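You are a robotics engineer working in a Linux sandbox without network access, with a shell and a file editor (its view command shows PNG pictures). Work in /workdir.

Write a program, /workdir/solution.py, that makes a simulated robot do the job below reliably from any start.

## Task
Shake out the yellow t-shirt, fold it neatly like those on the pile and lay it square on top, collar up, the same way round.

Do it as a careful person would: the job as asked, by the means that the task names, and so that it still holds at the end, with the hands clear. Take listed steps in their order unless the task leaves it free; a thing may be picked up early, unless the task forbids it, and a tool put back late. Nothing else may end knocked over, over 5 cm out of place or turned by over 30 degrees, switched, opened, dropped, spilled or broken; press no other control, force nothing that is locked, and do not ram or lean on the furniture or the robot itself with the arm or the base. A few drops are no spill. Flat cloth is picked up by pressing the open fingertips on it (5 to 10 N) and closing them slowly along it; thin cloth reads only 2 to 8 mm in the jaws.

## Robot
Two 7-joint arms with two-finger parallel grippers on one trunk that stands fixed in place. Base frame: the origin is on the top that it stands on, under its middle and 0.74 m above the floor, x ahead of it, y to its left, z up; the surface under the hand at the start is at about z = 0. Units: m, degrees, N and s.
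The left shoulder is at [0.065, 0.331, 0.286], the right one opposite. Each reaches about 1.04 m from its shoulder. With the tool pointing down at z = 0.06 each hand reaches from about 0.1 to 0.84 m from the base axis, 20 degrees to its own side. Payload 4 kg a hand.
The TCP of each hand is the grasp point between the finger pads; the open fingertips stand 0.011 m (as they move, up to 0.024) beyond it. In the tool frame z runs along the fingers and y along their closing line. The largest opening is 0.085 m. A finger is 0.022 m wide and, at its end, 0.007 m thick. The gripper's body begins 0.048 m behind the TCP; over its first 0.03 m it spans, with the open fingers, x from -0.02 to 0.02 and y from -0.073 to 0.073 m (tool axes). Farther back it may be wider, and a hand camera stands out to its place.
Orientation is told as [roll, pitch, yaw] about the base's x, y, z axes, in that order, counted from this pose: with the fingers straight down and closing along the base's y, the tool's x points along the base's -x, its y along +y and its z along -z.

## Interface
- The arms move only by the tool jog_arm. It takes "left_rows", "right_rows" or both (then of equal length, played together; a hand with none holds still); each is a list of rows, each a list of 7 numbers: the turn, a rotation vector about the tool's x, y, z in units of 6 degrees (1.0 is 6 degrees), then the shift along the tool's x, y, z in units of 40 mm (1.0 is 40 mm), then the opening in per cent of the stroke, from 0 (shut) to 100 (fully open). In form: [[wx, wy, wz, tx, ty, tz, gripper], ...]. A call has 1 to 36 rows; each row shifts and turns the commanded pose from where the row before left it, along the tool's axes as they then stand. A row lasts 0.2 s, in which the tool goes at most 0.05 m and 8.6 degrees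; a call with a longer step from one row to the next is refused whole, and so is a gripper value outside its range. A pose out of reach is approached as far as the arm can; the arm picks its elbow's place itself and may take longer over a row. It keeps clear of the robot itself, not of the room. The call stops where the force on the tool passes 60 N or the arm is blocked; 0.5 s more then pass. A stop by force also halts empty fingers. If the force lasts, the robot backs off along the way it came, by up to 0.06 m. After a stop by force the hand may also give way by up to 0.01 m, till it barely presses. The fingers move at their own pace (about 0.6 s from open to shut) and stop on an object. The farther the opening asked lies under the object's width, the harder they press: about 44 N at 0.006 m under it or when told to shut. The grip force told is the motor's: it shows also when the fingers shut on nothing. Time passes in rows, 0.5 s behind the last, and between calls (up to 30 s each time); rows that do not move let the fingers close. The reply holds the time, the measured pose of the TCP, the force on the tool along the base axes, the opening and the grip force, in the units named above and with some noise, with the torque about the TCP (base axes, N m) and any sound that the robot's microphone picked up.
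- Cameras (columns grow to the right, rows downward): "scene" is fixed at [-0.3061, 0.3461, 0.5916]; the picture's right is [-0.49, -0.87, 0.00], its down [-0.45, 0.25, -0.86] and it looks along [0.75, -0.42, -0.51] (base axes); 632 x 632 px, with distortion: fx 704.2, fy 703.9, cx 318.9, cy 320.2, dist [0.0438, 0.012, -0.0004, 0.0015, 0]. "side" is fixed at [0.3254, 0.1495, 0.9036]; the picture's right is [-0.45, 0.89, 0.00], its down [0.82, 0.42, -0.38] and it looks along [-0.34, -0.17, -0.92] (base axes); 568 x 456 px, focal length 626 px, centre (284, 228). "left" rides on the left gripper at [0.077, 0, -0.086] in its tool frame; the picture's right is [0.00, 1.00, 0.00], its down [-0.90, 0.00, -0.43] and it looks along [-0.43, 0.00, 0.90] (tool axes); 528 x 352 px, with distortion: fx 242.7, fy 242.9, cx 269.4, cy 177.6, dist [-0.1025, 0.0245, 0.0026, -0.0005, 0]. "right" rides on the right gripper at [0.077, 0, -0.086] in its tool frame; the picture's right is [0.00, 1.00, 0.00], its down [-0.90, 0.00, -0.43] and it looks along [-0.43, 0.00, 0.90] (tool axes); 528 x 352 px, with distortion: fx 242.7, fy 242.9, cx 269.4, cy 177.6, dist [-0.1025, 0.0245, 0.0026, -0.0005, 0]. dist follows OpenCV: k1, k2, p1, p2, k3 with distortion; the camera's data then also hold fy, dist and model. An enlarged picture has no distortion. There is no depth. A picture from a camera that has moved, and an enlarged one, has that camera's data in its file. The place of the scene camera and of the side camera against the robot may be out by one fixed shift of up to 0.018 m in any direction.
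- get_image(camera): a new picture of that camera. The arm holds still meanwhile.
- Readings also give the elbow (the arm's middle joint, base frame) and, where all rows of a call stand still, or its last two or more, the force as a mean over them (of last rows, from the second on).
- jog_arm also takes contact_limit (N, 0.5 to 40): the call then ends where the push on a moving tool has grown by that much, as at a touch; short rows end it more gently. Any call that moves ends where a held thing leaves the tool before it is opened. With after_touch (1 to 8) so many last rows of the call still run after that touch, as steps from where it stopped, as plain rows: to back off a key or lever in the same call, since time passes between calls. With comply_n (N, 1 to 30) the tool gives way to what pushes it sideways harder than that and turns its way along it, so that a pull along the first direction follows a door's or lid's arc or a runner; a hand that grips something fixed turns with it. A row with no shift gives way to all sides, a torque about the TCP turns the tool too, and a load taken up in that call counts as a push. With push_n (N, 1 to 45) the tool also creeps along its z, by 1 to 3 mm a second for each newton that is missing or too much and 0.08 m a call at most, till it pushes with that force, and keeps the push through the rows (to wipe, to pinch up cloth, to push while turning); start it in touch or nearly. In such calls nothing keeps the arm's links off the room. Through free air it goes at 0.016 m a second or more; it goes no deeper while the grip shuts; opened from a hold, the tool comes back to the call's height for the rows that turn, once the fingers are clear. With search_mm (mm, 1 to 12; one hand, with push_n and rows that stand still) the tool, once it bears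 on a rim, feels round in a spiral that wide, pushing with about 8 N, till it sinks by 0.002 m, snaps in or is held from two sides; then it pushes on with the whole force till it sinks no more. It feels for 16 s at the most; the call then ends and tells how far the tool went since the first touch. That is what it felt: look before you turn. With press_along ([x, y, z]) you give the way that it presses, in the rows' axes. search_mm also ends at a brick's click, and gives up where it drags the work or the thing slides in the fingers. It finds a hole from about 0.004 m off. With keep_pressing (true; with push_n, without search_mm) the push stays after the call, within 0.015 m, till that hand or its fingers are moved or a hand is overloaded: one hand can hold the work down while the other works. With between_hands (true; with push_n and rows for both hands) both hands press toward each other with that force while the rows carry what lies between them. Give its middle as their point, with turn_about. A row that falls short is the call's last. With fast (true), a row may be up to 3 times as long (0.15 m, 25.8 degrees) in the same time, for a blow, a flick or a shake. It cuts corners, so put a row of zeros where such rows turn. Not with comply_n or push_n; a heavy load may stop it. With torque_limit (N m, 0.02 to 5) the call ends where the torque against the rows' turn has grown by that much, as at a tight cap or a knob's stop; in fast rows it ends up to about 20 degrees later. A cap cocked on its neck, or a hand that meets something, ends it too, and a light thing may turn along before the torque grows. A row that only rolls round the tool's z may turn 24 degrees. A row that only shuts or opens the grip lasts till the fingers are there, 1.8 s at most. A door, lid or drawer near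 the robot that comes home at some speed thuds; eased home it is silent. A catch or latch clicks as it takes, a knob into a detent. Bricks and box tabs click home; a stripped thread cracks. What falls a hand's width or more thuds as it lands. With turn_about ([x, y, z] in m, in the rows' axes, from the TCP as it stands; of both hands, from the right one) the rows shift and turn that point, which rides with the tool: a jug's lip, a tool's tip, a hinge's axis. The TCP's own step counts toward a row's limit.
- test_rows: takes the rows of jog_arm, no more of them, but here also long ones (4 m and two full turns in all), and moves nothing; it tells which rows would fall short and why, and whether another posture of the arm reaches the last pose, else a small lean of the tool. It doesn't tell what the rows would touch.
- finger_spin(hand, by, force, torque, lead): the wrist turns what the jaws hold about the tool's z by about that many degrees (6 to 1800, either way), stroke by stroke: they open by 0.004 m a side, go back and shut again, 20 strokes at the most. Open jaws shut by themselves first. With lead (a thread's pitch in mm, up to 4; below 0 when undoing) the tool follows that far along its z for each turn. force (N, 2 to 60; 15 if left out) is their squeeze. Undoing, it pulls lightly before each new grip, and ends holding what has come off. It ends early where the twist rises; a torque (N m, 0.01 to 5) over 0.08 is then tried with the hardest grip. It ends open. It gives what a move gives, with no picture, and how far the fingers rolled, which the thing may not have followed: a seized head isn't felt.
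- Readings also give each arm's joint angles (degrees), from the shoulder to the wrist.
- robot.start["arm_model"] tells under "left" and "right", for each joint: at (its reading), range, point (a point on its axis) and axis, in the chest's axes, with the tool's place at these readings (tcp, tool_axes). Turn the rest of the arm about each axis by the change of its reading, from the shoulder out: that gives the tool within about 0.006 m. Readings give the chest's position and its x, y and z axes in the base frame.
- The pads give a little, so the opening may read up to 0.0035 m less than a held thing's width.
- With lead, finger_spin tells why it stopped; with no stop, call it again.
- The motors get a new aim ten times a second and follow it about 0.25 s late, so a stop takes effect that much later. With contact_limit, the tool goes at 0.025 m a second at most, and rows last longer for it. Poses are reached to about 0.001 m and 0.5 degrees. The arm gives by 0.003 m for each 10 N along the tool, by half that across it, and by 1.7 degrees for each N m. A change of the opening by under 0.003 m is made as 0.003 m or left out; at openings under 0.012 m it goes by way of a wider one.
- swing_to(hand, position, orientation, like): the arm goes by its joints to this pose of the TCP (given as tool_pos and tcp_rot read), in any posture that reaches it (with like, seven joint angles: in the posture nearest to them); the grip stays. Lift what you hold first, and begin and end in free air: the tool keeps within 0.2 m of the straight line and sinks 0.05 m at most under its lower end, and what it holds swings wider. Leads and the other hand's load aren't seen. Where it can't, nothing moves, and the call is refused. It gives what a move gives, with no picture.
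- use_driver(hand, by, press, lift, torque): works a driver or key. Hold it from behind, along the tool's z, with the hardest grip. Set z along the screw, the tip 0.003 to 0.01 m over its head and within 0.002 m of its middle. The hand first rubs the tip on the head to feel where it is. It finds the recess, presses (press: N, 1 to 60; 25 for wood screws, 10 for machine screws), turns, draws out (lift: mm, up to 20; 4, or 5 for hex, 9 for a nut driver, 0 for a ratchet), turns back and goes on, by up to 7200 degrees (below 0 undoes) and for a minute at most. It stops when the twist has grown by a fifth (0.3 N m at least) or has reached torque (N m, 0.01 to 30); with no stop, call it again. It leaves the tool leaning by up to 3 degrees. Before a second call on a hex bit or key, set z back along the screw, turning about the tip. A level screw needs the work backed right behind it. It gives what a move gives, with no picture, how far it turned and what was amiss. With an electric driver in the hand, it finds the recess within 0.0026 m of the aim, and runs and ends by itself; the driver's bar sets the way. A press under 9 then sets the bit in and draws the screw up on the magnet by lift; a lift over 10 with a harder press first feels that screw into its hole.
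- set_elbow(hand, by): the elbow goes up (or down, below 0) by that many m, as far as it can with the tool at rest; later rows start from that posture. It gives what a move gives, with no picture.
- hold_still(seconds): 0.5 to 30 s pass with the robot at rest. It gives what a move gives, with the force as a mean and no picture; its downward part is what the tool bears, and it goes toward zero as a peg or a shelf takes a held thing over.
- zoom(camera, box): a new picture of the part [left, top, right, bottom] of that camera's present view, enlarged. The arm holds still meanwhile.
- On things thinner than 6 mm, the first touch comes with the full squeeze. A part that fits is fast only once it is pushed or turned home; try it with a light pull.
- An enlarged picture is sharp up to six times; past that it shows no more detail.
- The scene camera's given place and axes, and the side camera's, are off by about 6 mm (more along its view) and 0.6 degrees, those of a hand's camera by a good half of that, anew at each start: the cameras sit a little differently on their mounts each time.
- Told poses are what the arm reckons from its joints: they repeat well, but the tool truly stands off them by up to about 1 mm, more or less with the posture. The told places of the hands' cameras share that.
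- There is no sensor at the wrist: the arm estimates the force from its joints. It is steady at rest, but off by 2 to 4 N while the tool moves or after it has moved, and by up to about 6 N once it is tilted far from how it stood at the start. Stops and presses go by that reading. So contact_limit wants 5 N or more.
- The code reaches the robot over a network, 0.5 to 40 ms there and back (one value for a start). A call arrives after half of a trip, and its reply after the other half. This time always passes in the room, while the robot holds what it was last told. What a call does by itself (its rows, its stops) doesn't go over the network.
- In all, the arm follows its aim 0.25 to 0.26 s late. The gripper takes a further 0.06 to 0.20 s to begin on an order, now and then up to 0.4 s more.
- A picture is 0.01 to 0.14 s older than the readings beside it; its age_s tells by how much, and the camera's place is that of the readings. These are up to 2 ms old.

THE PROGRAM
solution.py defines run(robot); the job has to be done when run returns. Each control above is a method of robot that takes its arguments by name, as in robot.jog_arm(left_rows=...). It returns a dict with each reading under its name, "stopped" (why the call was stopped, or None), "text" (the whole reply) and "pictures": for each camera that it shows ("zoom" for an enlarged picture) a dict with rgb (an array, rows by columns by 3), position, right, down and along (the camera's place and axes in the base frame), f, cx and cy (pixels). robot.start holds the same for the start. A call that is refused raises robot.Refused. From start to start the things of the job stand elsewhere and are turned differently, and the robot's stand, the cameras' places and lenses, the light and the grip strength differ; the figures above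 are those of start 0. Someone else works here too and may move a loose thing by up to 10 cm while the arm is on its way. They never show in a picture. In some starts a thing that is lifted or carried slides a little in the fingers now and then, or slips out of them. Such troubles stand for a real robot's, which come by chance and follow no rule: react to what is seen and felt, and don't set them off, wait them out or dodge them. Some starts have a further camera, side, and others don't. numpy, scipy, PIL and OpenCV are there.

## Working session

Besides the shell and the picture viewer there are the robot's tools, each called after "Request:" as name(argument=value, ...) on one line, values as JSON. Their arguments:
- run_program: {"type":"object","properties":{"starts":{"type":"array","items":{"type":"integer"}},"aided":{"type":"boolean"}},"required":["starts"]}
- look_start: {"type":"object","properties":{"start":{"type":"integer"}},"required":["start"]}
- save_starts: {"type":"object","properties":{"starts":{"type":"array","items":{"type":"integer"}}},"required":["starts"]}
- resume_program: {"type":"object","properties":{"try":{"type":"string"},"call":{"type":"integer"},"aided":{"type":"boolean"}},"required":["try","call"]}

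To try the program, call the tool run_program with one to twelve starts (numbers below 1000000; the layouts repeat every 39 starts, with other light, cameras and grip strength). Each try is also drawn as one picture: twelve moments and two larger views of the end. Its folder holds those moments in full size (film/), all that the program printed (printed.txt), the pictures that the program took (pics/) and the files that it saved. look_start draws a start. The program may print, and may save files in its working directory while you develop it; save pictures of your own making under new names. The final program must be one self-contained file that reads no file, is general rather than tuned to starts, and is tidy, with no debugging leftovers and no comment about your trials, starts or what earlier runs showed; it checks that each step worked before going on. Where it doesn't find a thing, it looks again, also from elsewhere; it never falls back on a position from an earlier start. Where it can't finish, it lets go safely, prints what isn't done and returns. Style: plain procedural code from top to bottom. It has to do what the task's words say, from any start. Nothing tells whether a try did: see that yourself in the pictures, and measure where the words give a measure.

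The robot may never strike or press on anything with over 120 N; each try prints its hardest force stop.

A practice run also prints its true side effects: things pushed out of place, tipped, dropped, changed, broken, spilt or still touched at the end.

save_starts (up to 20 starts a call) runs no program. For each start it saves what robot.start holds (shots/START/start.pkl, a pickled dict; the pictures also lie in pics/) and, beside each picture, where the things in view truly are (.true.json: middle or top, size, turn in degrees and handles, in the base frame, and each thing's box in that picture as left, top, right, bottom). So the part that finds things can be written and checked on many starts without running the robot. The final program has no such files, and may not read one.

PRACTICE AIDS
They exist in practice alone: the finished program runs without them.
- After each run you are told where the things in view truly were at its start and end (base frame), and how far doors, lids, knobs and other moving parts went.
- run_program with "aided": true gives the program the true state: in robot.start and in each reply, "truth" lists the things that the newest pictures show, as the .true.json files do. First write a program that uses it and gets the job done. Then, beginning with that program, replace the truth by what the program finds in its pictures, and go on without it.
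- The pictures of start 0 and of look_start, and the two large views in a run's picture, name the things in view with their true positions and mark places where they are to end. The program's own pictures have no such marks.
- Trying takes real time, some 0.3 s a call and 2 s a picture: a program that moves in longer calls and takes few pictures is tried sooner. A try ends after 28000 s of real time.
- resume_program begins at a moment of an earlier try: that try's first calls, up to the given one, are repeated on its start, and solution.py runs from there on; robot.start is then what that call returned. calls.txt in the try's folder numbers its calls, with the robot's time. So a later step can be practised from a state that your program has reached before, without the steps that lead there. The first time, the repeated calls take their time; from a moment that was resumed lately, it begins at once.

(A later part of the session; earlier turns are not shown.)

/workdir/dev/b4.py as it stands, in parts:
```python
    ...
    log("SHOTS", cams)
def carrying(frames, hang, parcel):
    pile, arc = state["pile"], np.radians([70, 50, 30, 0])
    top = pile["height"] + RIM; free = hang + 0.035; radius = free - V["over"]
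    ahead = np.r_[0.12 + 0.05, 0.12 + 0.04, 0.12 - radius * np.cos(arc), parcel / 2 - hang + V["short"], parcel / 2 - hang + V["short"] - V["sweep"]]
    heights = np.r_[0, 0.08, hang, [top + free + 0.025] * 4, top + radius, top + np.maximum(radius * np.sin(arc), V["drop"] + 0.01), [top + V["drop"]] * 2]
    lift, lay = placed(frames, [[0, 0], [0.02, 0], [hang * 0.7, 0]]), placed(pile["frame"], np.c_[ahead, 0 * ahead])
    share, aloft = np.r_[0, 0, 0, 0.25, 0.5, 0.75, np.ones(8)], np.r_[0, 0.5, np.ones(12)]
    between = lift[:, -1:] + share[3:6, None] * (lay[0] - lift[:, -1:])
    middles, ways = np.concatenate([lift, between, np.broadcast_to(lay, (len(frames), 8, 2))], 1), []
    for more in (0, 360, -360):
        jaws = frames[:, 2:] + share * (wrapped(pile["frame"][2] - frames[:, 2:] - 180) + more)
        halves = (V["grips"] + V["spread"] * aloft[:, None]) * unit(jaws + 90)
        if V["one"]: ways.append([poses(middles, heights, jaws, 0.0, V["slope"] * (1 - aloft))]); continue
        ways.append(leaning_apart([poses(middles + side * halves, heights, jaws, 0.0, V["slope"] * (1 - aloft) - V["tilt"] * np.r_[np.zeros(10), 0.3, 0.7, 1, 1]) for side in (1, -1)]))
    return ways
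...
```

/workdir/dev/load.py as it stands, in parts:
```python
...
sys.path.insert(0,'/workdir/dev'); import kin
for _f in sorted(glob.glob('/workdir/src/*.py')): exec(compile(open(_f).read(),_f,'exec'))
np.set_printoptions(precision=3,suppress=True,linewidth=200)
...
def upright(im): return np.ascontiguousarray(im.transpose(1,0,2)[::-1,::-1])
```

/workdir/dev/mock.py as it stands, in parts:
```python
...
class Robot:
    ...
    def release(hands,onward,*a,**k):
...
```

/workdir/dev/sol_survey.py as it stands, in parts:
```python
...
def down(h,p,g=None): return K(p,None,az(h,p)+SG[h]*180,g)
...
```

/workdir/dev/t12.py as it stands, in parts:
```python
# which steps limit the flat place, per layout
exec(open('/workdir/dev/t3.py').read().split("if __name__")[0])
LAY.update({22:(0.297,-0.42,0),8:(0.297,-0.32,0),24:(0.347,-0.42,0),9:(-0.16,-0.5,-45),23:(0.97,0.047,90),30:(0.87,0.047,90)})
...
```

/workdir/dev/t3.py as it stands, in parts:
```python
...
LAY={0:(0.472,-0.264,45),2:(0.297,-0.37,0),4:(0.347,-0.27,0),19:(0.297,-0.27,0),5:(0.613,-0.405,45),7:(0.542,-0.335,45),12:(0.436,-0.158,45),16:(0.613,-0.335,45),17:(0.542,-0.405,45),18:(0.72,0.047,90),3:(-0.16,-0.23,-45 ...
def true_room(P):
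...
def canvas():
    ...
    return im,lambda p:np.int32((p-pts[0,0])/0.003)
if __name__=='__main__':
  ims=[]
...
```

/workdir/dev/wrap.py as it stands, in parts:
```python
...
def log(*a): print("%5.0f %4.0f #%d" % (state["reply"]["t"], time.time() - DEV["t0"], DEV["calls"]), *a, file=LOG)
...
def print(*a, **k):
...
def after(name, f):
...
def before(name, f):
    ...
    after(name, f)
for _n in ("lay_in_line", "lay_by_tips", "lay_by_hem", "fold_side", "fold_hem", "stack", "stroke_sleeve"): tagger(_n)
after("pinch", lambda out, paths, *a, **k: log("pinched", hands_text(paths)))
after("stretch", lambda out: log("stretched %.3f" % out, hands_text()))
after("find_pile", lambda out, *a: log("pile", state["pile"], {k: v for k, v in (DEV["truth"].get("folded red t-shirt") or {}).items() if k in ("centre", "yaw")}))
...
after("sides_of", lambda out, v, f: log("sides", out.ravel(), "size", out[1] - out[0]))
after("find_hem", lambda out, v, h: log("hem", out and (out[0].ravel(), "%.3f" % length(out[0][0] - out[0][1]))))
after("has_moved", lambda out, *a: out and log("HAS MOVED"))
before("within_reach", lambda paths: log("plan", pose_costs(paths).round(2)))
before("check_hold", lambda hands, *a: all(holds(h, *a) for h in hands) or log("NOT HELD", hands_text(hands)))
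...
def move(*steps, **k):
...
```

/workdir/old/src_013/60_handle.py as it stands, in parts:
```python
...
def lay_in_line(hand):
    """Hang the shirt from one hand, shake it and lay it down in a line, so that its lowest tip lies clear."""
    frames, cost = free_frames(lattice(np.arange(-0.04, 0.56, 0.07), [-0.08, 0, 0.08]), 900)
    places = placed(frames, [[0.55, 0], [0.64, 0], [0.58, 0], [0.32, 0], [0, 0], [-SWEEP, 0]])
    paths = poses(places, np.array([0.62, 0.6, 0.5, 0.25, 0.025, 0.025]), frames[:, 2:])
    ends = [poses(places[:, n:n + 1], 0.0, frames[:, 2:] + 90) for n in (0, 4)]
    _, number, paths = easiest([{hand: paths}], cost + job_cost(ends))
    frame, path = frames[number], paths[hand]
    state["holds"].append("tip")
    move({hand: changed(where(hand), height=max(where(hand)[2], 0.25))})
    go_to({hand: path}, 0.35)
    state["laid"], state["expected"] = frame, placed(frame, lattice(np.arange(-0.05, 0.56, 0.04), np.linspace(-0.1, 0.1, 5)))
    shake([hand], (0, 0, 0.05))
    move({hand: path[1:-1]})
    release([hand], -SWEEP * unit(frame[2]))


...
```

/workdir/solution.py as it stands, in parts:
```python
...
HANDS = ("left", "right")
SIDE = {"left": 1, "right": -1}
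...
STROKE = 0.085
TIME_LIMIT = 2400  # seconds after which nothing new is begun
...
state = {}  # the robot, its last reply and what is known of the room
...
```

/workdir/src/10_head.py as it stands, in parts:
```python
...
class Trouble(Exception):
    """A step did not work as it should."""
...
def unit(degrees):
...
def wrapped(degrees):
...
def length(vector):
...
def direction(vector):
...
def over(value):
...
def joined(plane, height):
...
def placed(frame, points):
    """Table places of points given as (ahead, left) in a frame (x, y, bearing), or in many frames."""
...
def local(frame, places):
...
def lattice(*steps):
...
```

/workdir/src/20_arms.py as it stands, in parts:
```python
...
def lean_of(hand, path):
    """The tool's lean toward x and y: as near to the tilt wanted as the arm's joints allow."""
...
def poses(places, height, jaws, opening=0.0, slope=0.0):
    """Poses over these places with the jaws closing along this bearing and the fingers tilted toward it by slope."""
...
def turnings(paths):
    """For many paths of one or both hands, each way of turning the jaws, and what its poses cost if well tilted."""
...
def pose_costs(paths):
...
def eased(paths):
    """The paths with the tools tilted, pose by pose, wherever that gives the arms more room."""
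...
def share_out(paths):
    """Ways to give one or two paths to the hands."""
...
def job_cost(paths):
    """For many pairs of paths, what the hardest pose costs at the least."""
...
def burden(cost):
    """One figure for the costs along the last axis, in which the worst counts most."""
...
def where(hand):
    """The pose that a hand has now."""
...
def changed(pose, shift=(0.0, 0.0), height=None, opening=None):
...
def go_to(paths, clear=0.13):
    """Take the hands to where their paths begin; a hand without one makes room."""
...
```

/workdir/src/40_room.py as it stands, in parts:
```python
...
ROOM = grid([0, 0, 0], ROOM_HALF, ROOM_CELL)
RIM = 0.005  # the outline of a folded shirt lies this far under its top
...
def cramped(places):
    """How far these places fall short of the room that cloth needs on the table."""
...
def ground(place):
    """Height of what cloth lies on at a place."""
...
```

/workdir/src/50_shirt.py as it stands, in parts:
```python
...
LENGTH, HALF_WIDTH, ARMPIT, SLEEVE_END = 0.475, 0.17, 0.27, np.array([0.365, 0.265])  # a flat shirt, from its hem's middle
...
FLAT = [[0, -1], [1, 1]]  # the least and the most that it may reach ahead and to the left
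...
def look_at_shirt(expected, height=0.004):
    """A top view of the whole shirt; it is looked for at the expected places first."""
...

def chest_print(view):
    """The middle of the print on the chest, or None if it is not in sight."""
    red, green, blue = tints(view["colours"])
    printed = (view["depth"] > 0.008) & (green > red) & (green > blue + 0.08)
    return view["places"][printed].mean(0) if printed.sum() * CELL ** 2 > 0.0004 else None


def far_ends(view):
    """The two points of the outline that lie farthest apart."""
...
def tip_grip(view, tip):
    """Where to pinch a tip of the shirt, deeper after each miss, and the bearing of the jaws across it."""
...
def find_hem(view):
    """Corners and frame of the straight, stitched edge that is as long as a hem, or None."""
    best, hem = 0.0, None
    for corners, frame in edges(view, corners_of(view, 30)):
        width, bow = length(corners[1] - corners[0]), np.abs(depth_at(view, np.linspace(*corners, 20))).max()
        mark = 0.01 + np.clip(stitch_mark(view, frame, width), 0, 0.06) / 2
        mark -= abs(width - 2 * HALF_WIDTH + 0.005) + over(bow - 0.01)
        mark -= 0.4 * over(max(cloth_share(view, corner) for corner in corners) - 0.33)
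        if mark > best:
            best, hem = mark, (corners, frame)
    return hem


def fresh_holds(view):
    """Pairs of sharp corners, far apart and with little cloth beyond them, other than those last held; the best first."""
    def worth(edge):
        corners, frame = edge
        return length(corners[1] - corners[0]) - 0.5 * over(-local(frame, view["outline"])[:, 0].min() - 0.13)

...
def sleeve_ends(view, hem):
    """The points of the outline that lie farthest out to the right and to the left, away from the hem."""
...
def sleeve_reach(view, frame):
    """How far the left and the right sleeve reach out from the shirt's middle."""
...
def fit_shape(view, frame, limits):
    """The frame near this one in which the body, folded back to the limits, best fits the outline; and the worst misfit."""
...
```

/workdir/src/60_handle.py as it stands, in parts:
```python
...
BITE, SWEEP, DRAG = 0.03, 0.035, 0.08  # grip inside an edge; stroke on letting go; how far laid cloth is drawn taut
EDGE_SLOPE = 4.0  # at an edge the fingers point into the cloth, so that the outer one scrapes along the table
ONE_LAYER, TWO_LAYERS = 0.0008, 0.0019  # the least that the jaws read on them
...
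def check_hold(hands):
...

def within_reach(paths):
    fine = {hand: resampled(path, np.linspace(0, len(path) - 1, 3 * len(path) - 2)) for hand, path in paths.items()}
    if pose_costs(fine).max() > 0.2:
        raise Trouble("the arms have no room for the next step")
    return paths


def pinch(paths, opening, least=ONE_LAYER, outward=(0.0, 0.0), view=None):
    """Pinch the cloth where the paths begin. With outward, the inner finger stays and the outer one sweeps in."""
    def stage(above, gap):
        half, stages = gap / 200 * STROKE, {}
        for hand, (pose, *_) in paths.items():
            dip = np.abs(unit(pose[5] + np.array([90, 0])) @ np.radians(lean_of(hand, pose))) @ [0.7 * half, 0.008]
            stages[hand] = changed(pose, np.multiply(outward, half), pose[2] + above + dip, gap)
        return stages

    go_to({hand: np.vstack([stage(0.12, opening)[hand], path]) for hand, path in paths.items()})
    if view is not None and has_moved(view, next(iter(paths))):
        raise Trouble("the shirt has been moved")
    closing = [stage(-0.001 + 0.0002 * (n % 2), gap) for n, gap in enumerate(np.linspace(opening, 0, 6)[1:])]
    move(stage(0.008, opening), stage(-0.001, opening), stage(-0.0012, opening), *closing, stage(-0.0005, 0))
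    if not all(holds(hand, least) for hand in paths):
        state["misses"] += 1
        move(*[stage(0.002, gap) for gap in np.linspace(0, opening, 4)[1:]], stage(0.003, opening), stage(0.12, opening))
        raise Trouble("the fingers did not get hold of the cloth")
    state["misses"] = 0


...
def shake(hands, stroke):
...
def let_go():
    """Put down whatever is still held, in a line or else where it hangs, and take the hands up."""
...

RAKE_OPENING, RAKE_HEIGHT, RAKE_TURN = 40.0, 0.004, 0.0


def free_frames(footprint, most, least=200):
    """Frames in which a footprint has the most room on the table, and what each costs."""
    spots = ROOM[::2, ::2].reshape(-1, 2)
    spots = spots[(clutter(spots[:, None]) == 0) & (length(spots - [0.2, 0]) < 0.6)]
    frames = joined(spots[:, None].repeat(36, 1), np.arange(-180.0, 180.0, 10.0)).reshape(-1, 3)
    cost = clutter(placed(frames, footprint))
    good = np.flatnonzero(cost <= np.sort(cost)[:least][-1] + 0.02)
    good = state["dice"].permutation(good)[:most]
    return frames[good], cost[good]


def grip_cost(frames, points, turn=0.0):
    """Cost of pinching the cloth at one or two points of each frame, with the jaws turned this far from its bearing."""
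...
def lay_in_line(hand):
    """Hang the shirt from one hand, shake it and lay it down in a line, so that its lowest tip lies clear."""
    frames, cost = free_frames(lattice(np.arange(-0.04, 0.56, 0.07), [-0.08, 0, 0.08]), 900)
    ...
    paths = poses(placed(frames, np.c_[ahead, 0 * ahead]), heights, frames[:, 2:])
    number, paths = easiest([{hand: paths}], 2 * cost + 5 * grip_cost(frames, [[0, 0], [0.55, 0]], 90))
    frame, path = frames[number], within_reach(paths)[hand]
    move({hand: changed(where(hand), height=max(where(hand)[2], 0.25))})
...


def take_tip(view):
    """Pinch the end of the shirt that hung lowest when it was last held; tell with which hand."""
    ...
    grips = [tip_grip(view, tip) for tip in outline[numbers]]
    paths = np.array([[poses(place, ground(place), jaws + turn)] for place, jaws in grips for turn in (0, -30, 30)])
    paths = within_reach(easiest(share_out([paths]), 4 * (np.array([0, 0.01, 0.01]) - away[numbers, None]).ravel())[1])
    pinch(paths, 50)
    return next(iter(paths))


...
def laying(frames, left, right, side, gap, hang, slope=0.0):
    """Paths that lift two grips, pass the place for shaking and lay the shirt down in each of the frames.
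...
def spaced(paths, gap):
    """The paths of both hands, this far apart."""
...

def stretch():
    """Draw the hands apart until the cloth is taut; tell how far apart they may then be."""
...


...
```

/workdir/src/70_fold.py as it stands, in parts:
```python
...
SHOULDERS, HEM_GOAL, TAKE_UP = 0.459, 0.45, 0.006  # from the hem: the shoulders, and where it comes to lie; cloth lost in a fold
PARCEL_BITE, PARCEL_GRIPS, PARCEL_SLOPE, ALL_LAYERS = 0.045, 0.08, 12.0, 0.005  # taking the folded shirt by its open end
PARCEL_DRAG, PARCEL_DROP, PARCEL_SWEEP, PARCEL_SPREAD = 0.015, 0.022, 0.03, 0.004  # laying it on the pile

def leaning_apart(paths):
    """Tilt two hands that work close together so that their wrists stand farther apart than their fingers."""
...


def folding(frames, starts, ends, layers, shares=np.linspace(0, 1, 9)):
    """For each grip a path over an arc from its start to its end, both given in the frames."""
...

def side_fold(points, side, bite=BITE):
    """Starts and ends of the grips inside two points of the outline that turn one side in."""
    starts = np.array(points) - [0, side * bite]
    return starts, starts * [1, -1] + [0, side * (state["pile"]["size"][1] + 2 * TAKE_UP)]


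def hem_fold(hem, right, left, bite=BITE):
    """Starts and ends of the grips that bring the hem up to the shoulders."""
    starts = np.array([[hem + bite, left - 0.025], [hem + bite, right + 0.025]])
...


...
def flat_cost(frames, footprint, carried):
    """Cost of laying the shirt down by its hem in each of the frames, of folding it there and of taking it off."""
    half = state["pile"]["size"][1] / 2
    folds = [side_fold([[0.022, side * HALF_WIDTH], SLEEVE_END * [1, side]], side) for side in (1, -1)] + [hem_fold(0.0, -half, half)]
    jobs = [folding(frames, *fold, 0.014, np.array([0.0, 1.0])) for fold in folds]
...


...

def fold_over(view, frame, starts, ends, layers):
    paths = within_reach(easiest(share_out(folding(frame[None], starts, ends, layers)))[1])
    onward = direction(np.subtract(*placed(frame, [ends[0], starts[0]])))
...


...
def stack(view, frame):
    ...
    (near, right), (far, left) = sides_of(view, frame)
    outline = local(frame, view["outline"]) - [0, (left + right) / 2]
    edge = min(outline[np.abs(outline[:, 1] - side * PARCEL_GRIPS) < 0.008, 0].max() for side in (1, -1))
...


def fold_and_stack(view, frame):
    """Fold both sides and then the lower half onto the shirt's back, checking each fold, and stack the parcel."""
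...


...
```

```bash
cd /workdir && cat > dev/ed.py <<'E'
def sub(path, old, new, count=1):
    s=open(path).read(); assert s.count(old)>=1, (path, old[:60]); open(path,'w').write(s.replace(old,new,count))
def between(path, start, end, new):
    s=open(path).read(); a=s.index(start); b=s.index(end,a) if end else len(s); open(path,'w').write(s[:a]+new+s[b:])
H,A,SE,R,S,HA,F=['/workdir/src/'+n+'.py' for n in ('10_head','20_arms','30_see','40_room','50_shirt','60_handle','70_fold')]
E
python3 - <<'E'
exec(open('/workdir/dev/ed.py').read())
sub(S,'mark = 0.01 + np.clip(','mark = 0.3 * (view["area"] - 0.09) + np.clip(')
sub(S,'- 0.5 * over(-local(frame, view["outline"])[:, 0].min() - 0.13)','- 2 * over(-local(frame, view["outline"])[:, 0].min() - 0.125)')
sub(S,'''def chest_print(view):''','''def chest_print(view):''')
between(HA,'def within_reach','def pinch','')
between(HA,'    def stage(above, gap):','    go_to({hand: np.vstack','''    def stage(above, gap):
        half, stages = gap / 200 * STROKE, {}
        for hand, path in paths.items():
            pose = changed(path[0], np.multiply(outward, half), opening=gap)
            dip = np.abs(unit(pose[5] + np.array([90, 0])) @ np.radians(lean_of(hand, pose))) @ [0.7 * half, 0.008]
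            stages[hand] = changed(pose, height=pose[2] + above + dip)
        return stages

''')
sub(HA,'''RAKE_OPENING, RAKE_HEIGHT, RAKE_TURN = 40.0, 0.004, 0.0


''','')
sub(HA,'    frame, path = frames[number], within_reach(paths)[hand]','    frame, path = frames[number], paths[hand]')
between(HA,'    paths = np.array([[poses(place, ground(place), jaws + turn)]','    pinch(paths, 50)\n    return next','''    paths = np.array([poses(place, ground(place) + np.array([0, 0.15]), jaws + TIP_TURNS[:, None]) for place, jaws in grips])
    paths = easiest(share_out([paths.reshape(-1, 2, 7)]), (0.001 * np.abs(TIP_TURNS) - 8 * away[numbers, None]).ravel())[1]
''')
sub(HA,'def free_frames','TIP_TURNS = np.array([0, -30, 30, -60, 60, 90])  # how the jaws may stand off square to a tip\n\n\ndef free_frames')
between(HA,'def stretch():',None,'''def stretch(most):
    """Draw the hands apart until the cloth is taut, or this far at most; tell how far apart they may then be."""
    across = (where("left") - where("right"))[:2]
    move({hand: changed(where(hand), SIDE[hand] * (most * direction(across) - across) / 2) for hand in HANDS}, contact_limit=5)
    check_hold(HANDS)
    return length((where("left") - where("right"))[:2]) - 0.012


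def shake_and_lay(paths, frame, hang):
    """Lift what the hands hold, stretch it, shake it out and lay it down in the frame."""
    slack, planned = length(paths["left"][2:4, :2] - paths["right"][2:4, :2])
    state["laid"], state["expected"] = frame, placed(frame, lattice(np.arange(-0.02, hang + 0.07, 0.04), np.linspace(-0.27, 0.27, 13)))
    move({hand: path[1:4] for hand, path in spaced(paths, slack).items()})
    paths = eased(spaced({hand: path[3:] for hand, path in paths.items()}, stretch(planned + 0.03)))
    move({hand: path[0] for hand, path in paths.items()})
    shake(HANDS, np.r_[0.04 * unit(frame[2]), 0.02])
    move({hand: path[1:-1] for hand, path in paths.items()})
    check_hold(HANDS)
    release(HANDS, -SWEEP * unit(frame[2]))


def turned_grips(grips):
    """The left and the right hand's grips on two tips, with the jaws turned as far as it takes to reach both."""
    turns = lattice(TIP_TURNS, TIP_TURNS)
    paths = {hand: poses(place, ground(place), jaws + turns[:, [n]]) for n, (hand, (place, jaws)) in enumerate(zip(HANDS, grips))}
    cost = np.min([cost[:, 0] for _, cost in turnings(paths)], 0) + 0.0002 * np.abs(turns).sum(-1)
    return [(place, jaws + turn) for (place, jaws), turn in zip(grips, turns[cost.argmin()])]


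def lay_by_tips(view, tips, faces=(1, -1), hang=0.38):
    """Shake the shirt out by two points of its outline, the left one first, and lay it where it can be taken again.

    Of the faces allowed, 1 keeps the same side up and -1 turns the shirt over.
    """
    grips = [tip_grip(view, tip) for tip in tips]
    gap = min(length(grips[0][0] - grips[1][0]) + 0.06, 0.55 if state["holds"][-1] == "tip" else 0.49)
    footprint = np.vstack([lattice([0, 0.1], np.linspace(-gap / 2, gap / 2, 7)), lattice([0.2, 0.3, hang], [-0.15, 0, 0.15])])
    frames, cost = free_frames(footprint, 600)
    if state["holds"][-1] == "tip":
        cost += sum(5 * grip_cost(frames, [[0, side * gap / 2], [0.3, -side * 0.1]], 90) for side in (1, -1))
    else:
        cost += 10 * grip_cost(frames, [[0.36, 0.16], [0.36, -0.16]])
    frames, cost = frames[np.argsort(cost)[:250]], np.sort(cost)[:250]
    holds = {order: turned_grips(grips[::order]) for order in (1, -1)}
    number, paths = easiest([laying(frames, *holds[order], order * face, gap, hang) for order in holds for face in faces], cost)
    pinch(paths, 50)
    state["holds"].append("tips")
    shake_and_lay(paths, frames[number], hang)


def lay_by_hem(view, corners, hem):
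    """Shake the shirt out by the corners of its hem and lay it, the same side up, where it can be folded."""
    deeper = 0.006 * (state["misses"] % 3)
    grips = [(placed(np.r_[corner, hem[2]], [[BITE + deeper, -side * (0.02 + deeper)]])[0], hem[2])
             for corner, side in zip(corners, (1, -1))]
    frames, cost = state["flat places"]
    number, paths = easiest([laying(frames, *grips[::order], order, 0.3, LENGTH - BITE, EDGE_SLOPE) for order in (1, -1)], cost)
    pinch(paths, 50, TWO_LAYERS, -unit(hem[2]), view)
    state["holds"].append("hem")
    shake_and_lay(paths, frames[number], LENGTH - BITE)


def ready_to_fold(view):
    """The shirt's frame if it was laid by its hem and lies flat on its front, else None."""
    if state["holds"][-1:] != ["hem"] or chest_print(view) is not None:
        return None
    frame, misfit = fit_shape(view, state["laid"], FLAT)
    flat = misfit < min(0.01 + 0.002 * state["holds"].count("hem"), 0.02)
    return frame if flat and sleeve_reach(view, frame).min() > HALF_WIDTH + 0.012 else None


def choices(view):
    """The ways to take the shirt and lay it anew, each a function with its arguments, the most promising first."""
    done, faces = state["holds"], (1,) if chest_print(view) is None else (-1,)
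    if len(done) < 2 or "tip" not in done[-9:]:
        return
    if done[-1] == "tip":
        if length(np.subtract(*far_ends(view))) > 0.46 or done[-3:] == ["tip"] * 3:
            yield lay_by_tips, (far_ends(view),)
        return
    hem = find_hem(view)
    if hem is None:
        for tips in fresh_holds(view)[:2] if done[-4:] != ["tips"] * 4 else ():
            yield from ((lay_by_tips, (tips, faces)), (lay_by_tips, (tips,)))
        return
    if done[-1] != "hem" and (faces == (1,) or view["area"] < 0.115):
        yield lay_by_hem, hem
    if view["area"] > 0.115:
        yield lay_by_tips, (sleeve_ends(view, hem[1]), faces)
    yield lay_by_tips, (hem[0], faces, LENGTH - BITE)
    yield lay_by_tips, (hem[0], (1, -1), LENGTH - BITE)


def lay_anew(view, skip):
    """Take the shirt by the best hold, but for the first few, that the arms have room for; shake it and lay it down."""
    for lay, arguments in list(choices(view))[skip:]:
        try:
            return lay(view, *arguments)
        except NoRoom:
            continue
    lay_in_line(take_tip(view))


def spread_out():
    """Hang and lay the shirt until it has been shaken and lies flat on its front; give its view and frame."""
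    failures = 0
    while state["reply"]["t"] < TIME_LIMIT and failures < 10:
        try:
            view = look_at_shirt(state["expected"])
            frame = ready_to_fold(view)
            if frame is not None:
                return view, frame
            lay_anew(view, failures // 2)
            failures = 0
        except Trouble as trouble:
            print("trying again:", trouble)
            failures += 1
            let_go()
    raise Trouble("the shirt could not be spread out")
''')
between(F,'PARCEL_BITE, PARCEL_GRIPS','def leaning_apart','''TAPER = 0.008  # the lower half is folded this much narrower at each side, so that it hides under the chest
PARCEL_BITE, PARCEL_GRIPS, PARCEL_SLOPE, ALL_LAYERS = 0.05, 0.08, 10.0, 0.006  # taking the folded shirt by its closed end


''')
between(F,'def side_fold','def hem_fold','''def side_fold(points, side, bite=BITE):
    """Starts and ends of the grips that turn one side in, inside the hem's corner and the sleeve's end."""
    starts = np.array(points) - [0, side * bite]
    hinges = state["pile"]["size"][1] / 2 + TAKE_UP - np.array([TAPER, 0])
    return starts, np.c_[starts[:, 0], 2 * side * hinges - starts[:, 1]]


''')
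between(F,'def carrying','def fold_over','''def carrying(frames, parcel):
    """Ways to lift a parcel of this length by grips beside the frames and to lay it on the pile the other way up.

    It hangs beyond the pile's collar end and is drawn back over that edge, which keeps its collar stretched out.
    """
    pile, arc, hang = state["pile"], np.radians([70, 50, 30, 0]), parcel - PARCEL_BITE
    top, edge, radius = pile["height"] + RIM, pile["size"][0] / 2 + RIM, hang - 0.015
    ahead = np.r_[edge + 0.05, edge + 0.04, edge - radius * np.cos(arc), parcel / 2 - hang - 0.02]
    heights = np.r_[0, 0.08, hang, top + np.r_[[hang + 0.06] * 4, radius, np.maximum(radius * np.sin(arc), 0.03), 0.02]]
    lift, lay = placed(frames, [[0, 0], [0.02, 0], [0.7 * hang, 0]]), placed(pile["frame"], np.c_[ahead, 0 * ahead])
    share, aloft = np.r_[0, 0, 0, 0.25, 0.5, 0.75, np.ones(7)], np.r_[0, 0.5, np.ones(11)]
    between = lift[:, -1:] + share[3:6, None] * (lay[0] - lift[:, -1:])
    middles, ways = np.concatenate([lift, between, np.broadcast_to(lay, (len(frames), 7, 2))], 1), []
    for more in (0, 360, -360):
        jaws = frames[:, 2:] + share * (wrapped(pile["frame"][2] - frames[:, 2:] - 180) + more)
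        halves = (PARCEL_GRIPS + 0.003 * aloft[:, None]) * unit(jaws + 90)
        ways.append(leaning_apart([poses(middles + side * halves, heights, jaws, 0.0, PARCEL_SLOPE * (1 - aloft)) for side in (1, -1)]))
    return ways


def flat_cost(frames, footprint, carried):
    """Cost of laying the shirt down by its hem in each of the frames, of folding it there and of taking it off."""
    half = state["pile"]["size"][1] / 2
    folds = [side_fold([[0.022, side * HALF_WIDTH], [SLEEVE_END[0], side * 0.25]], side, 0.0) for side in (1, -1)]
    jobs = [folding(frames, *fold, 0.014, np.array([0.0, 1.0])) for fold in folds + [hem_fold(0.0, -half, half, 0.01)]]
    jobs.append([poses(placed(frames, [[-SWEEP, side], [LENGTH + DRAG, side]]), np.array([0.012, LENGTH + 0.02]), frames[:, 2:])
                 for side in (0.15, -0.15)])
    carries = carrying(joined(placed(frames, [[HEM_GOAL / 2 + PARCEL_BITE, 0]])[:, 0], frames[:, 2]), SHOULDERS / 2)
    carry = np.min([job_cost(paths) for paths in carries], 0) if carried else job_cost([path[:, :1] for path in carries[0]])
    sleeves = cramped(placed(frames, [[SLEEVE_END[0], 0.3], [SLEEVE_END[0], -0.3]])).max(-1)
    return burden(np.transpose([4 * cramped(placed(frames, footprint)).max(-1), *map(job_cost, jobs), carry])) + 3 * sleeves


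def best_each_way(frames, cost, count):
    """For each twelfth of a turn, so many of the cheapest frames that look that way."""
    frames = frames[np.argsort(cost)]
    return np.vstack([frames[frames[:, 2] % 360 // 30 == way][:count] for way in range(12)])


def flat_places():
    """Frames in which the flat shirt has room and both hands can fold it and carry it off, and what each costs."""
    footprint = np.vstack([lattice(np.linspace(-0.01, LENGTH - 0.03, 10), np.linspace(-HALF_WIDTH, HALF_WIDTH, 8)),
                           lattice([0.28], [-0.2, 0.2]), lattice(SLEEVE_END[:1], [-0.23, 0.23]), lattice([LENGTH], [-0.05, 0.05])])
    frames = free_frames(footprint, 1200, 2500)[0]
    for nudge in (0.015, 0.007):
        frames = best_each_way(frames, flat_cost(frames, footprint, False), 6)
        frames = np.vstack([frames] + [frames + state["dice"].normal(0, nudge, frames.shape) * [1, 1, 300] for _ in range(5)])
    frames = best_each_way(frames, flat_cost(frames, footprint, False), 8)
    return frames, 2 * flat_cost(frames, footprint, True)


''')
sub(F,'paths = within_reach(easiest(share_out(folding(frame[None], starts, ends, layers)))[1])','paths = easiest(share_out(folding(frame[None], starts, ends, layers)))[1]')
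between(F,'    outline = local(frame, view["outline"]) - [0, (left + right) / 2]','def fold_and_stack','''    grips = np.r_[placed(frame, [[near + PARCEL_BITE, (left + right) / 2]])[0], frame[2]]
    paths = easiest(sum(map(share_out, carrying(grips[None], far - near)), []))[1]
    pinch(paths, 85, ALL_LAYERS, -unit(frame[2]), view)
    move({hand: path[1:7] for hand, path in paths.items()}, pace=0.035)
    check_hold(HANDS)
    state["expected"] = ROOM[length(ROOM - state["pile"]["frame"][:2]) < 0.17]
    move({hand: path[7:] for hand, path in paths.items()}, pace=0.025)
    release(HANDS, -0.002 * unit(state["pile"]["frame"][2]))


''')
sub(F,'''    half = state["pile"]["size"][1] / 2
    shapes =''','''    half = (state["pile"]["size"][1] - TAPER) / 2
    shapes =''')
W='/workdir/dev/wrap.py'
sub(W,', "stroke_sleeve")',')')
sub(W,'after("find_hem", lambda out, v, h:','after("find_hem", lambda out, v:')
sub(W,'before("within_reach", lambda paths: log("plan", pose_costs(paths).round(2)))','''_easiest = easiest
def easiest(*a):
    try: out = _easiest(*a)
    except NoRoom: log("NO ROOM", traceback.extract_stack()[-2].name); raise
    log("plan", traceback.extract_stack()[-2].name, pose_costs(out[1]).round(2)); return out''')
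sub(W,'after("stretch", lambda out:','after("stretch", lambda out, m:')
E
cat > dev/t5.py <<'E'
exec(open('/workdir/dev/t3.py').read().split("if __name__")[0])
LAY.update({22:(0.297,-0.42,0),8:(0.297,-0.32,0),24:(0.347,-0.42,0),9:(-0.16,-0.5,-45),23:(0.97,0.047,90),30:(0.87,0.047,90)})
SHAPE=np.array([[0,.17],[.27,.17],[.28,.22],[.365,.265],[.43,.16],[.475,.05],[.475,-.05],[.43,-.16],[.365,-.265],[.28,-.22],[.27,-.17],[0,-.17]])
state['holds']=[]; ims=[]; state['dice']=np.random.default_rng(0); ROOM_LIMIT=9
for s,P in LAY.items():
    if len(sys.argv)>1 and str(s) not in sys.argv[1:]: continue
    true_room(P); state['pile']['size']=np.array([0.232,0.208]); t=time.time(); frames,cost=flat_places(); t1=time.time()-t
    im,px=canvas(); way=frames[:,2]%360//30
    print(s,P,'%.0f s'%t1,'by way',[round(cost[way==w].min(),1) if (way==w).any() else None for w in range(12)])
    first=frames[cost.argmin()]; other=np.abs(wrapped(frames[:,2]-first[2]))>100
    for f,col in ((first,(255,255,0)),(frames[np.argmin(cost+99*~other)],(0,255,255))):
        grips=[(placed(f,[[BITE,sd]])[0],f[2]) for sd in (0.15,-0.15)]
        out=[pose_costs(easiest([laying(f[None],*grips[::o],o,0.3,LENGTH-BITE,EDGE_SLOPE) for o in (1,-1)])[1]).max()]
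        half=0.1
        for (a,b),lay in [(side_fold([[0.022, sd * HALF_WIDTH], SLEEVE_END * [1, sd]], sd),0.014) for sd in (1,-1)]+[(hem_fold(0,-half,half),0.022)]:
            out.append(pose_costs(easiest(share_out(folding(f[None],a,b,lay)))[1]).max())
        g=np.r_[placed(f,[[0.225+PARCEL_BITE,0]])[0],f[2]]
        pc=pose_costs(easiest(sum(map(share_out,carrying(g[None],0.24)),[]))[1])
        print('   ',f,'cramped %.3f'%cramped(placed(f,SHAPE)).max(),'lay/folds',np.round(out,2),'carry',pc.round(2))
        cv2.polylines(im,[px(placed(f,SHAPE))],True,col,1)
    im=upright(im); cv2.putText(im,str(s),(5,25),0,0.8,(255,255,255),2); ims.append(cv2.resize(im,(320,320),interpolation=cv2.INTER_AREA))
while len(ims)%6: ims.append(ims[0]*0)
cv2.imwrite('v/t5_%s.png'%sys.argv[1],np.vstack([np.hstack(ims[i:i+6]) for i in range(0,len(ims),6)])[:,:,::-1])
E
head -c 1500 dev/t3.py
```

```text
# planner on true layouts
exec(open('/workdir/dev/load.py').read())
LAY={0:(0.472,-0.264,45),2:(0.297,-0.37,0),4:(0.347,-0.27,0),19:(0.297,-0.27,0),5:(0.613,-0.405,45),7:(0.542,-0.335,45),12:(0.436,-0.158,45),16:(0.613,-0.335,45),17:(0.542,-0.405,45),18:(0.72,0.047,90),3:(-0.16,-0.23,-45),27:(-0.28,-0.04,-90)}
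def true_room(P):
    P=np.array(P,float); L=local(P,ROOM)
    state['edge']=np.minimum.reduce([0.386-L[...,0],L[...,0]+0.44,0.99-L[...,1],L[...,1]+0.31]); state['wall']=0.386-L[...,0]
    state["free"] = np.min([state["edge"]] + [length(ROOM - foot) - 0.05 for foot in FOOT.values()]+ [gap_to_line(ROOM, np.array([0.0, 0.0]), np.array([-0.1, 0.0])) - 0.05], 0)
    state['pile']=dict(frame=P,size=np.array([0.228,0.205]),height=0.054)
SHAPE=np.array([[0,.17],[.25,.17],[.24,.21],[.32,.26],[.39,.16],[.43,.06],[.43,-.06],[.39,-.16],[.32,-.26],[.24,-.21],[.25,-.17],[0,-.17]])
def canvas():
    pts=grid([0.3,0,0],0.65,0.003); im=np.zeros(pts.shape[:2]+(3,),np.uint8); im[read_map('free',pts)>0]=(90,110,140); im[beyond_box(state['pile']['frame'],state['pile']['size'],pts)<0]=(200,60,60)
    return im,lambda p:np.int32((p-pts[0,0])/0.003)
if __name__=='__main__':
  ims=[]
  for s,P in LAY.items():
    true_room(P); t=time.time(); frames,cost=flat_places(); t1=time.time()-t
    im,px=canvas(); out=[]
    for side,col in ((1,(255,255,0)),(-1,(0,255,0))):
        ac=across_of(unit(frames[:,2]+90*side))
        w=laying(frames,[(np.array([0.35,0.15]),0.),(np.array([0.35,-0.15]),0.)],a
```

```bash
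cd /workdir && export OMP_NUM_THREADS=1 OPENBLAS_NUM_THREADS=1; (python3 dev/t5.py 0 2 4 19 5 7 12 16 > /tmp/a.txt 2>&1 &  python3 dev/t5.py 17 18 22 8 24 23 30 > /tmp/b.txt 2>&1; wait); cat /tmp/a.txt /tmp/b.txt; python3 dev/sheet.py v/a.png 1 640 v/t5_0.png v/t5_17.png
```

```text
0 (0.472, -0.264, 45) 14 s by way [np.float64(25.9), np.float64(10.5), np.float64(9.6), np.float64(10.3), np.float64(12.2), np.float64(17.5), np.float64(16.8), np.float64(12.4), np.float64(18.6), np.float64(8.4), np.float64(12.4), np.float64(23.1)]
    [  0.105   0.225 -70.   ] cramped 0.000 lay/folds [0.19 0.01 0.23 0.05] carry [0.16 0.01 0.01 0.   0.   0.   0.   0.   0.   0.   0.   0.   0.  ]
    [ 0.121 -0.204 69.485] cramped 0.000 lay/folds [0.27 0.23 0.01 0.03] carry [0.13 0.02 0.09 0.01 0.01 0.01 0.01 0.01 0.01 0.01 0.01 0.01 0.01]
2 (0.297, -0.37, 0) 14 s by way [np.float64(15.6), np.float64(15.1), np.float64(6.9), np.float64(6.7), np.float64(6.6), np.float64(7.4), np.float64(3.8), np.float64(0.4), np.float64(0.6), np.float64(6.9), np.float64(15.9), np.float64(20.4)]
    [   0.484    0.239 -131.298] cramped 0.000 lay/folds [0.01 0.01 0.01 0.02] carry [0.02 0.   0.   0.   0.   0.   0.   0.   0.   0.   0.01 0.01 0.01]
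    [ 0.379 -0.132 98.295] cramped 0.000 lay/folds [0.01 0.02 0.01 0.01] carry [0.03 0.01 0.07 0.01 0.01 0.01 0.01 0.01 0.01 0.01 0.01 0.01 0.01]
4 (0.347, -0.27, 0) 14 s by way [np.float64(19.2), np.float64(15.8), np.float64(8.5), np.float64(3.9), np.float64(3.9), np.float64(6.0), np.float64(6.4), np.float64(2.6), np.float64(2.6), np.float64(4.4), np.float64(21.1), np.float64(21.2)]
    [   0.433    0.318 -121.943] cramped 0.000 lay/folds [0.04 0.03 0.02 0.04] carry [0.02 0.   0.   0.   0.   0.   0.   0.   0.   0.   0.   0.   0.  ]
    [ 0.336  0.056 92.001] cramped 0.020 lay/folds [0.11 0.03 0.01 0.01] carry [0.09 0.01 0.01 0.   0.   0.   0.   0.01 0.01 0.01 0.02 0.03 0.04]
19 (0.297, -0.27, 0) 14 s by way [np.float64(16.9), np.float64(17.5), np.float64(4.7), np.float64(9.1), np.float64(11.7), np.float64(14.7), np.float64(7.3), np.float64(2.6), np.float64(2.2), np.float64(9.3), np.float64(21.7), np.float64(21.8)]
    [   0.45     0.316 -111.641] cramped 0.003 lay/folds [0.04 0.01 0.02 0.07] carry [0.02 0.   0.   0.   0.   0.   0.   0.   0.   0.   0.   0.01 0.01]
    [ 0.315  0.046 88.489] cramped 0.020 lay/folds [0.38 0.03 0.01 0.01] carry [0.07 0.01 0.01 0.   0.   0.   0.01 0.01 0.01 0.02 0.04 0.05 0.07]
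5 (0.613, -0.405, 45) 14 s by way [np.float64(20.1), np.float64(11.5), np.float64(9.9), np.float64(6.1), np.float64(2.8), np.float64(3.1), np.float64(6.2), np.float64(4.6), np.float64(13.1), np.float64(12.1), np.float64(12.3), np.float64(17.5)]
    [  0.488  -0.244 133.409] cramped 0.000 lay/folds [0.01 0.01 0.01 0.01] carry [0.03 0.01 0.01 0.01 0.01 0.01 0.01 0.01 0.01 0.01 0.01 0.01 0.03]
    [  0.254   0.066 -61.148] cramped 0.012 lay/folds [0.02 0.01 0.03 0.01] carry [0.07 0.01 0.18 0.01 0.   0.   0.   0.   0.   0.   0.   0.   0.  ]
7 (0.542, -0.335, 45) 13 s by way [np.float64(24.3), np.float64(11.8), np.float64(9.1), np.float64(10.1), np.float64(5.0), np.float64(15.6), np.float64(15.2), np.float64(6.7), np.float64(13.3), np.float64(9.9), np.float64(15.3), np.float64(21.3)]
    [  0.446  -0.194 132.388] cramped 0.027 lay/folds [0.01 0.1  0.04 0.01] carry [0.03 0.01 0.01 0.01 0.01 0.01 0.01 0.01 0.01 0.01 0.01 0.01 0.01]
    [  0.17    0.202 -78.768] cramped 0.000 lay/folds [0.19 0.01 0.19 0.02] carry [0.02 0.01 0.01 0.   0.   0.   0.   0.   0.   0.   0.   0.   0.  ]
12 (0.436, -0.158, 45) 14 s by way [np.float64(26.8), np.float64(33.4), np.float64(25.6), np.float64(26.1), np.float64(25.5), np.float64(22.8), np.float64(14.9), np.float64(13.4), np.float64(11.7), np.float64(14.5), np.float64(14.4), np.float64(22.0)]
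    [   0.184    0.501 -114.993] cramped 0.014 lay/folds [0.67 0.15 0.08 0.28] carry [0.13 0.01 0.01 0.   0.   0.   0.   0.   0.   0.   0.   0.   0.  ]
    [  0.308  -0.049 123.115] cramped 0.010 lay/folds [0.24 0.06 0.05 0.19] carry [0.03 0.01 0.1  0.01 0.01 0.01 0.01 0.01 0.01 0.01 0.01 0.01 0.01]
16 (0.613, -0.335, 45) 14 s by way [np.float64(22.4), np.float64(10.2), np.float64(7.9), np.float64(7.2), np.float64(1.4), np.float64(5.7), np.float64(2.5), np.float64(0.7), np.float64(8.4), np.float64(11.0), np.float64(16.8), np.float64(18.7)]
    [   0.566    0.038 -144.867] cramped 0.001 lay/folds [0.01 0.02 0.01 0.01] carry [0.02 0.   0.   0.   0.   0.   0.   0.   0.   0.   0.   0.   0.  ]
    [ 0.346 -0.231 91.101] cramped 0.000 lay/folds [0.14 0.11 0.02 0.01] carry [0.03 0.01 0.04 0.01 0.01 0.01 0.01 0.01 0.01 0.01 0.01 0.01 0.01]
17 (0.542, -0.405, 45) 14 s by way [np.float64(27.1), np.float64(10.9), np.float64(11.0), np.float64(7.6), np.float64(7.3), np.float64(13.4), np.float64(10.5), np.float64(9.9), np.float64(9.8), np.float64(12.3), np.float64(20.0), np.float64(20.1)]
    [  0.437  -0.263 129.174] cramped 0.008 lay/folds [0.01 0.01 0.11 0.01] carry [0.04 0.01 0.01 0.01 0.01 0.01 0.01 0.01 0.01 0.01 0.01 0.02 0.04]
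    [   0.305    0.105 -120.   ] cramped 0.040 lay/folds [0.02 0.01 0.15 0.01] carry [0.02 0.01 0.02 0.01 0.   0.   0.   0.   0.   0.   0.   0.   0.  ]
18 (0.72, 0.047, 90) 14 s by way [np.float64(6.1), np.float64(7.2), np.float64(9.6), np.float64(8.9), np.float64(9.3), np.float64(19.0), np.float64(14.8), np.float64(7.0), np.float64(4.8), np.float64(4.9), np.float64(9.0), np.float64(6.2)]
    [  0.392   0.257 -91.925] cramped 0.012 lay/folds [0.02 0.05 0.03 0.01] carry [0.02 0.   0.   0.   0.   0.   0.01 0.01 0.   0.   0.   0.01 0.02]
    [ 0.138 -0.005 12.502] cramped 0.022 lay/folds [0.09 0.05 0.01 0.03] carry [0.02 0.01 0.01 0.01 0.01 0.01 0.01 0.01 0.01 0.01 0.01 0.01 0.01]
22 (0.297, -0.42, 0) 15 s by way [np.float64(17.7), np.float64(17.5), np.float64(6.4), np.float64(5.8), np.float64(6.2), np.float64(4.1), np.float64(4.5), np.float64(1.9), np.float64(1.9), np.float64(6.2), np.float64(19.6), np.float64(21.4)]
    [   0.485    0.245 -130.   ] cramped 0.000 lay/folds [0.01 0.01 0.01 0.02] carry [0.02 0.   0.   0.   0.   0.   0.   0.   0.   0.   0.01 0.01 0.01]
    [  0.405  -0.135 100.   ] cramped 0.000 lay/folds [0.01 0.02 0.01 0.02] carry [0.03 0.01 0.06 0.01 0.01 0.01 0.01 0.01 0.01 0.01 0.01 0.01 0.01]
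8 (0.297, -0.32, 0) 14 s by way [np.float64(16.0), np.float64(15.4), np.float64(15.4), np.float64(7.5), np.float64(12.0), np.float64(9.6), np.float64(6.4), np.float64(0.6), np.float64(1.2), np.float64(7.1), np.float64(16.9), np.float64(21.9)]
    [   0.444    0.284 -124.613] cramped 0.000 lay/folds [0.01 0.01 0.01 0.01] carry [0.02 0.   0.   0.   0.   0.   0.   0.   0.   0.   0.   0.   0.01]
    [  0.406  -0.105 100.789] cramped 0.000 lay/folds [0.02 0.02 0.01 0.01] carry [0.03 0.01 0.08 0.01 0.01 0.01 0.01 0.01 0.01 0.01 0.01 0.01 0.01]
24 (0.347, -0.42, 0) 14 s by way [np.float64(12.4), np.float64(9.2), np.float64(6.6), np.float64(5.5), np.float64(0.4), np.float64(0.5), np.float64(0.4), np.float64(0.3), np.float64(1.5), np.float64(6.8), np.float64(14.2), np.float64(16.5)]
    [   0.513    0.194 -133.942] cramped 0.000 lay/folds [0.01 0.01 0.01 0.01] carry [0.02 0.   0.   0.   0.   0.   0.   0.   0.   0.   0.   0.   0.01]
    [  0.45   -0.14  102.524] cramped 0.000 lay/folds [0.01 0.01 0.01 0.01] carry [0.03 0.01 0.05 0.01 0.01 0.01 0.01 0.01 0.01 0.01 0.01 0.01 0.01]
23 (0.97, 0.047, 90) 14 s by way [np.float64(17.1), np.float64(17.2), np.float64(17.1), np.float64(17.1), np.float64(19.2), np.float64(21.0), np.float64(23.2), np.float64(22.0), np.float64(17.2), np.float64(17.1), np.float64(17.2), np.float64(17.1)]
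    [0.265 0.005 0.   ] cramped 0.000 lay/folds [0.01 0.01 0.01 0.01] carry [0.02 0.01 0.   0.01 0.01 0.01 0.06 0.02 0.01 0.02 0.08 0.2  0.28]
    [  0.465  -0.177 101.455] cramped 0.000 lay/folds [0.2  0.01 0.01 0.01] carry [0.03 0.01 0.01 0.05 0.01 0.01 0.19 0.16 0.14 0.1  0.15 0.26 0.34]
30 (0.87, 0.047, 90) 14 s by way [np.float64(9.2), np.float64(9.3), np.float64(11.4), np.float64(11.4), np.float64(8.4), np.float64(8.7), np.float64(8.3), np.float64(7.1), np.float64(3.9), np.float64(4.0), np.float64(7.3), np.float64(9.2)]
    [  0.467   0.258 -90.823] cramped 0.000 lay/folds [0.02 0.01 0.01 0.02] carry [0.02 0.   0.   0.   0.   0.01 0.01 0.01 0.01 0.02 0.03 0.03 0.04]
    [  0.583  -0.109 142.999] cramped 0.000 lay/folds [0.04 0.01 0.01 0.01] carry [0.03 0.01 0.01 0.01 0.01 0.01 0.01 0.01 0.02 0.03 0.04 0.05 0.06]
```

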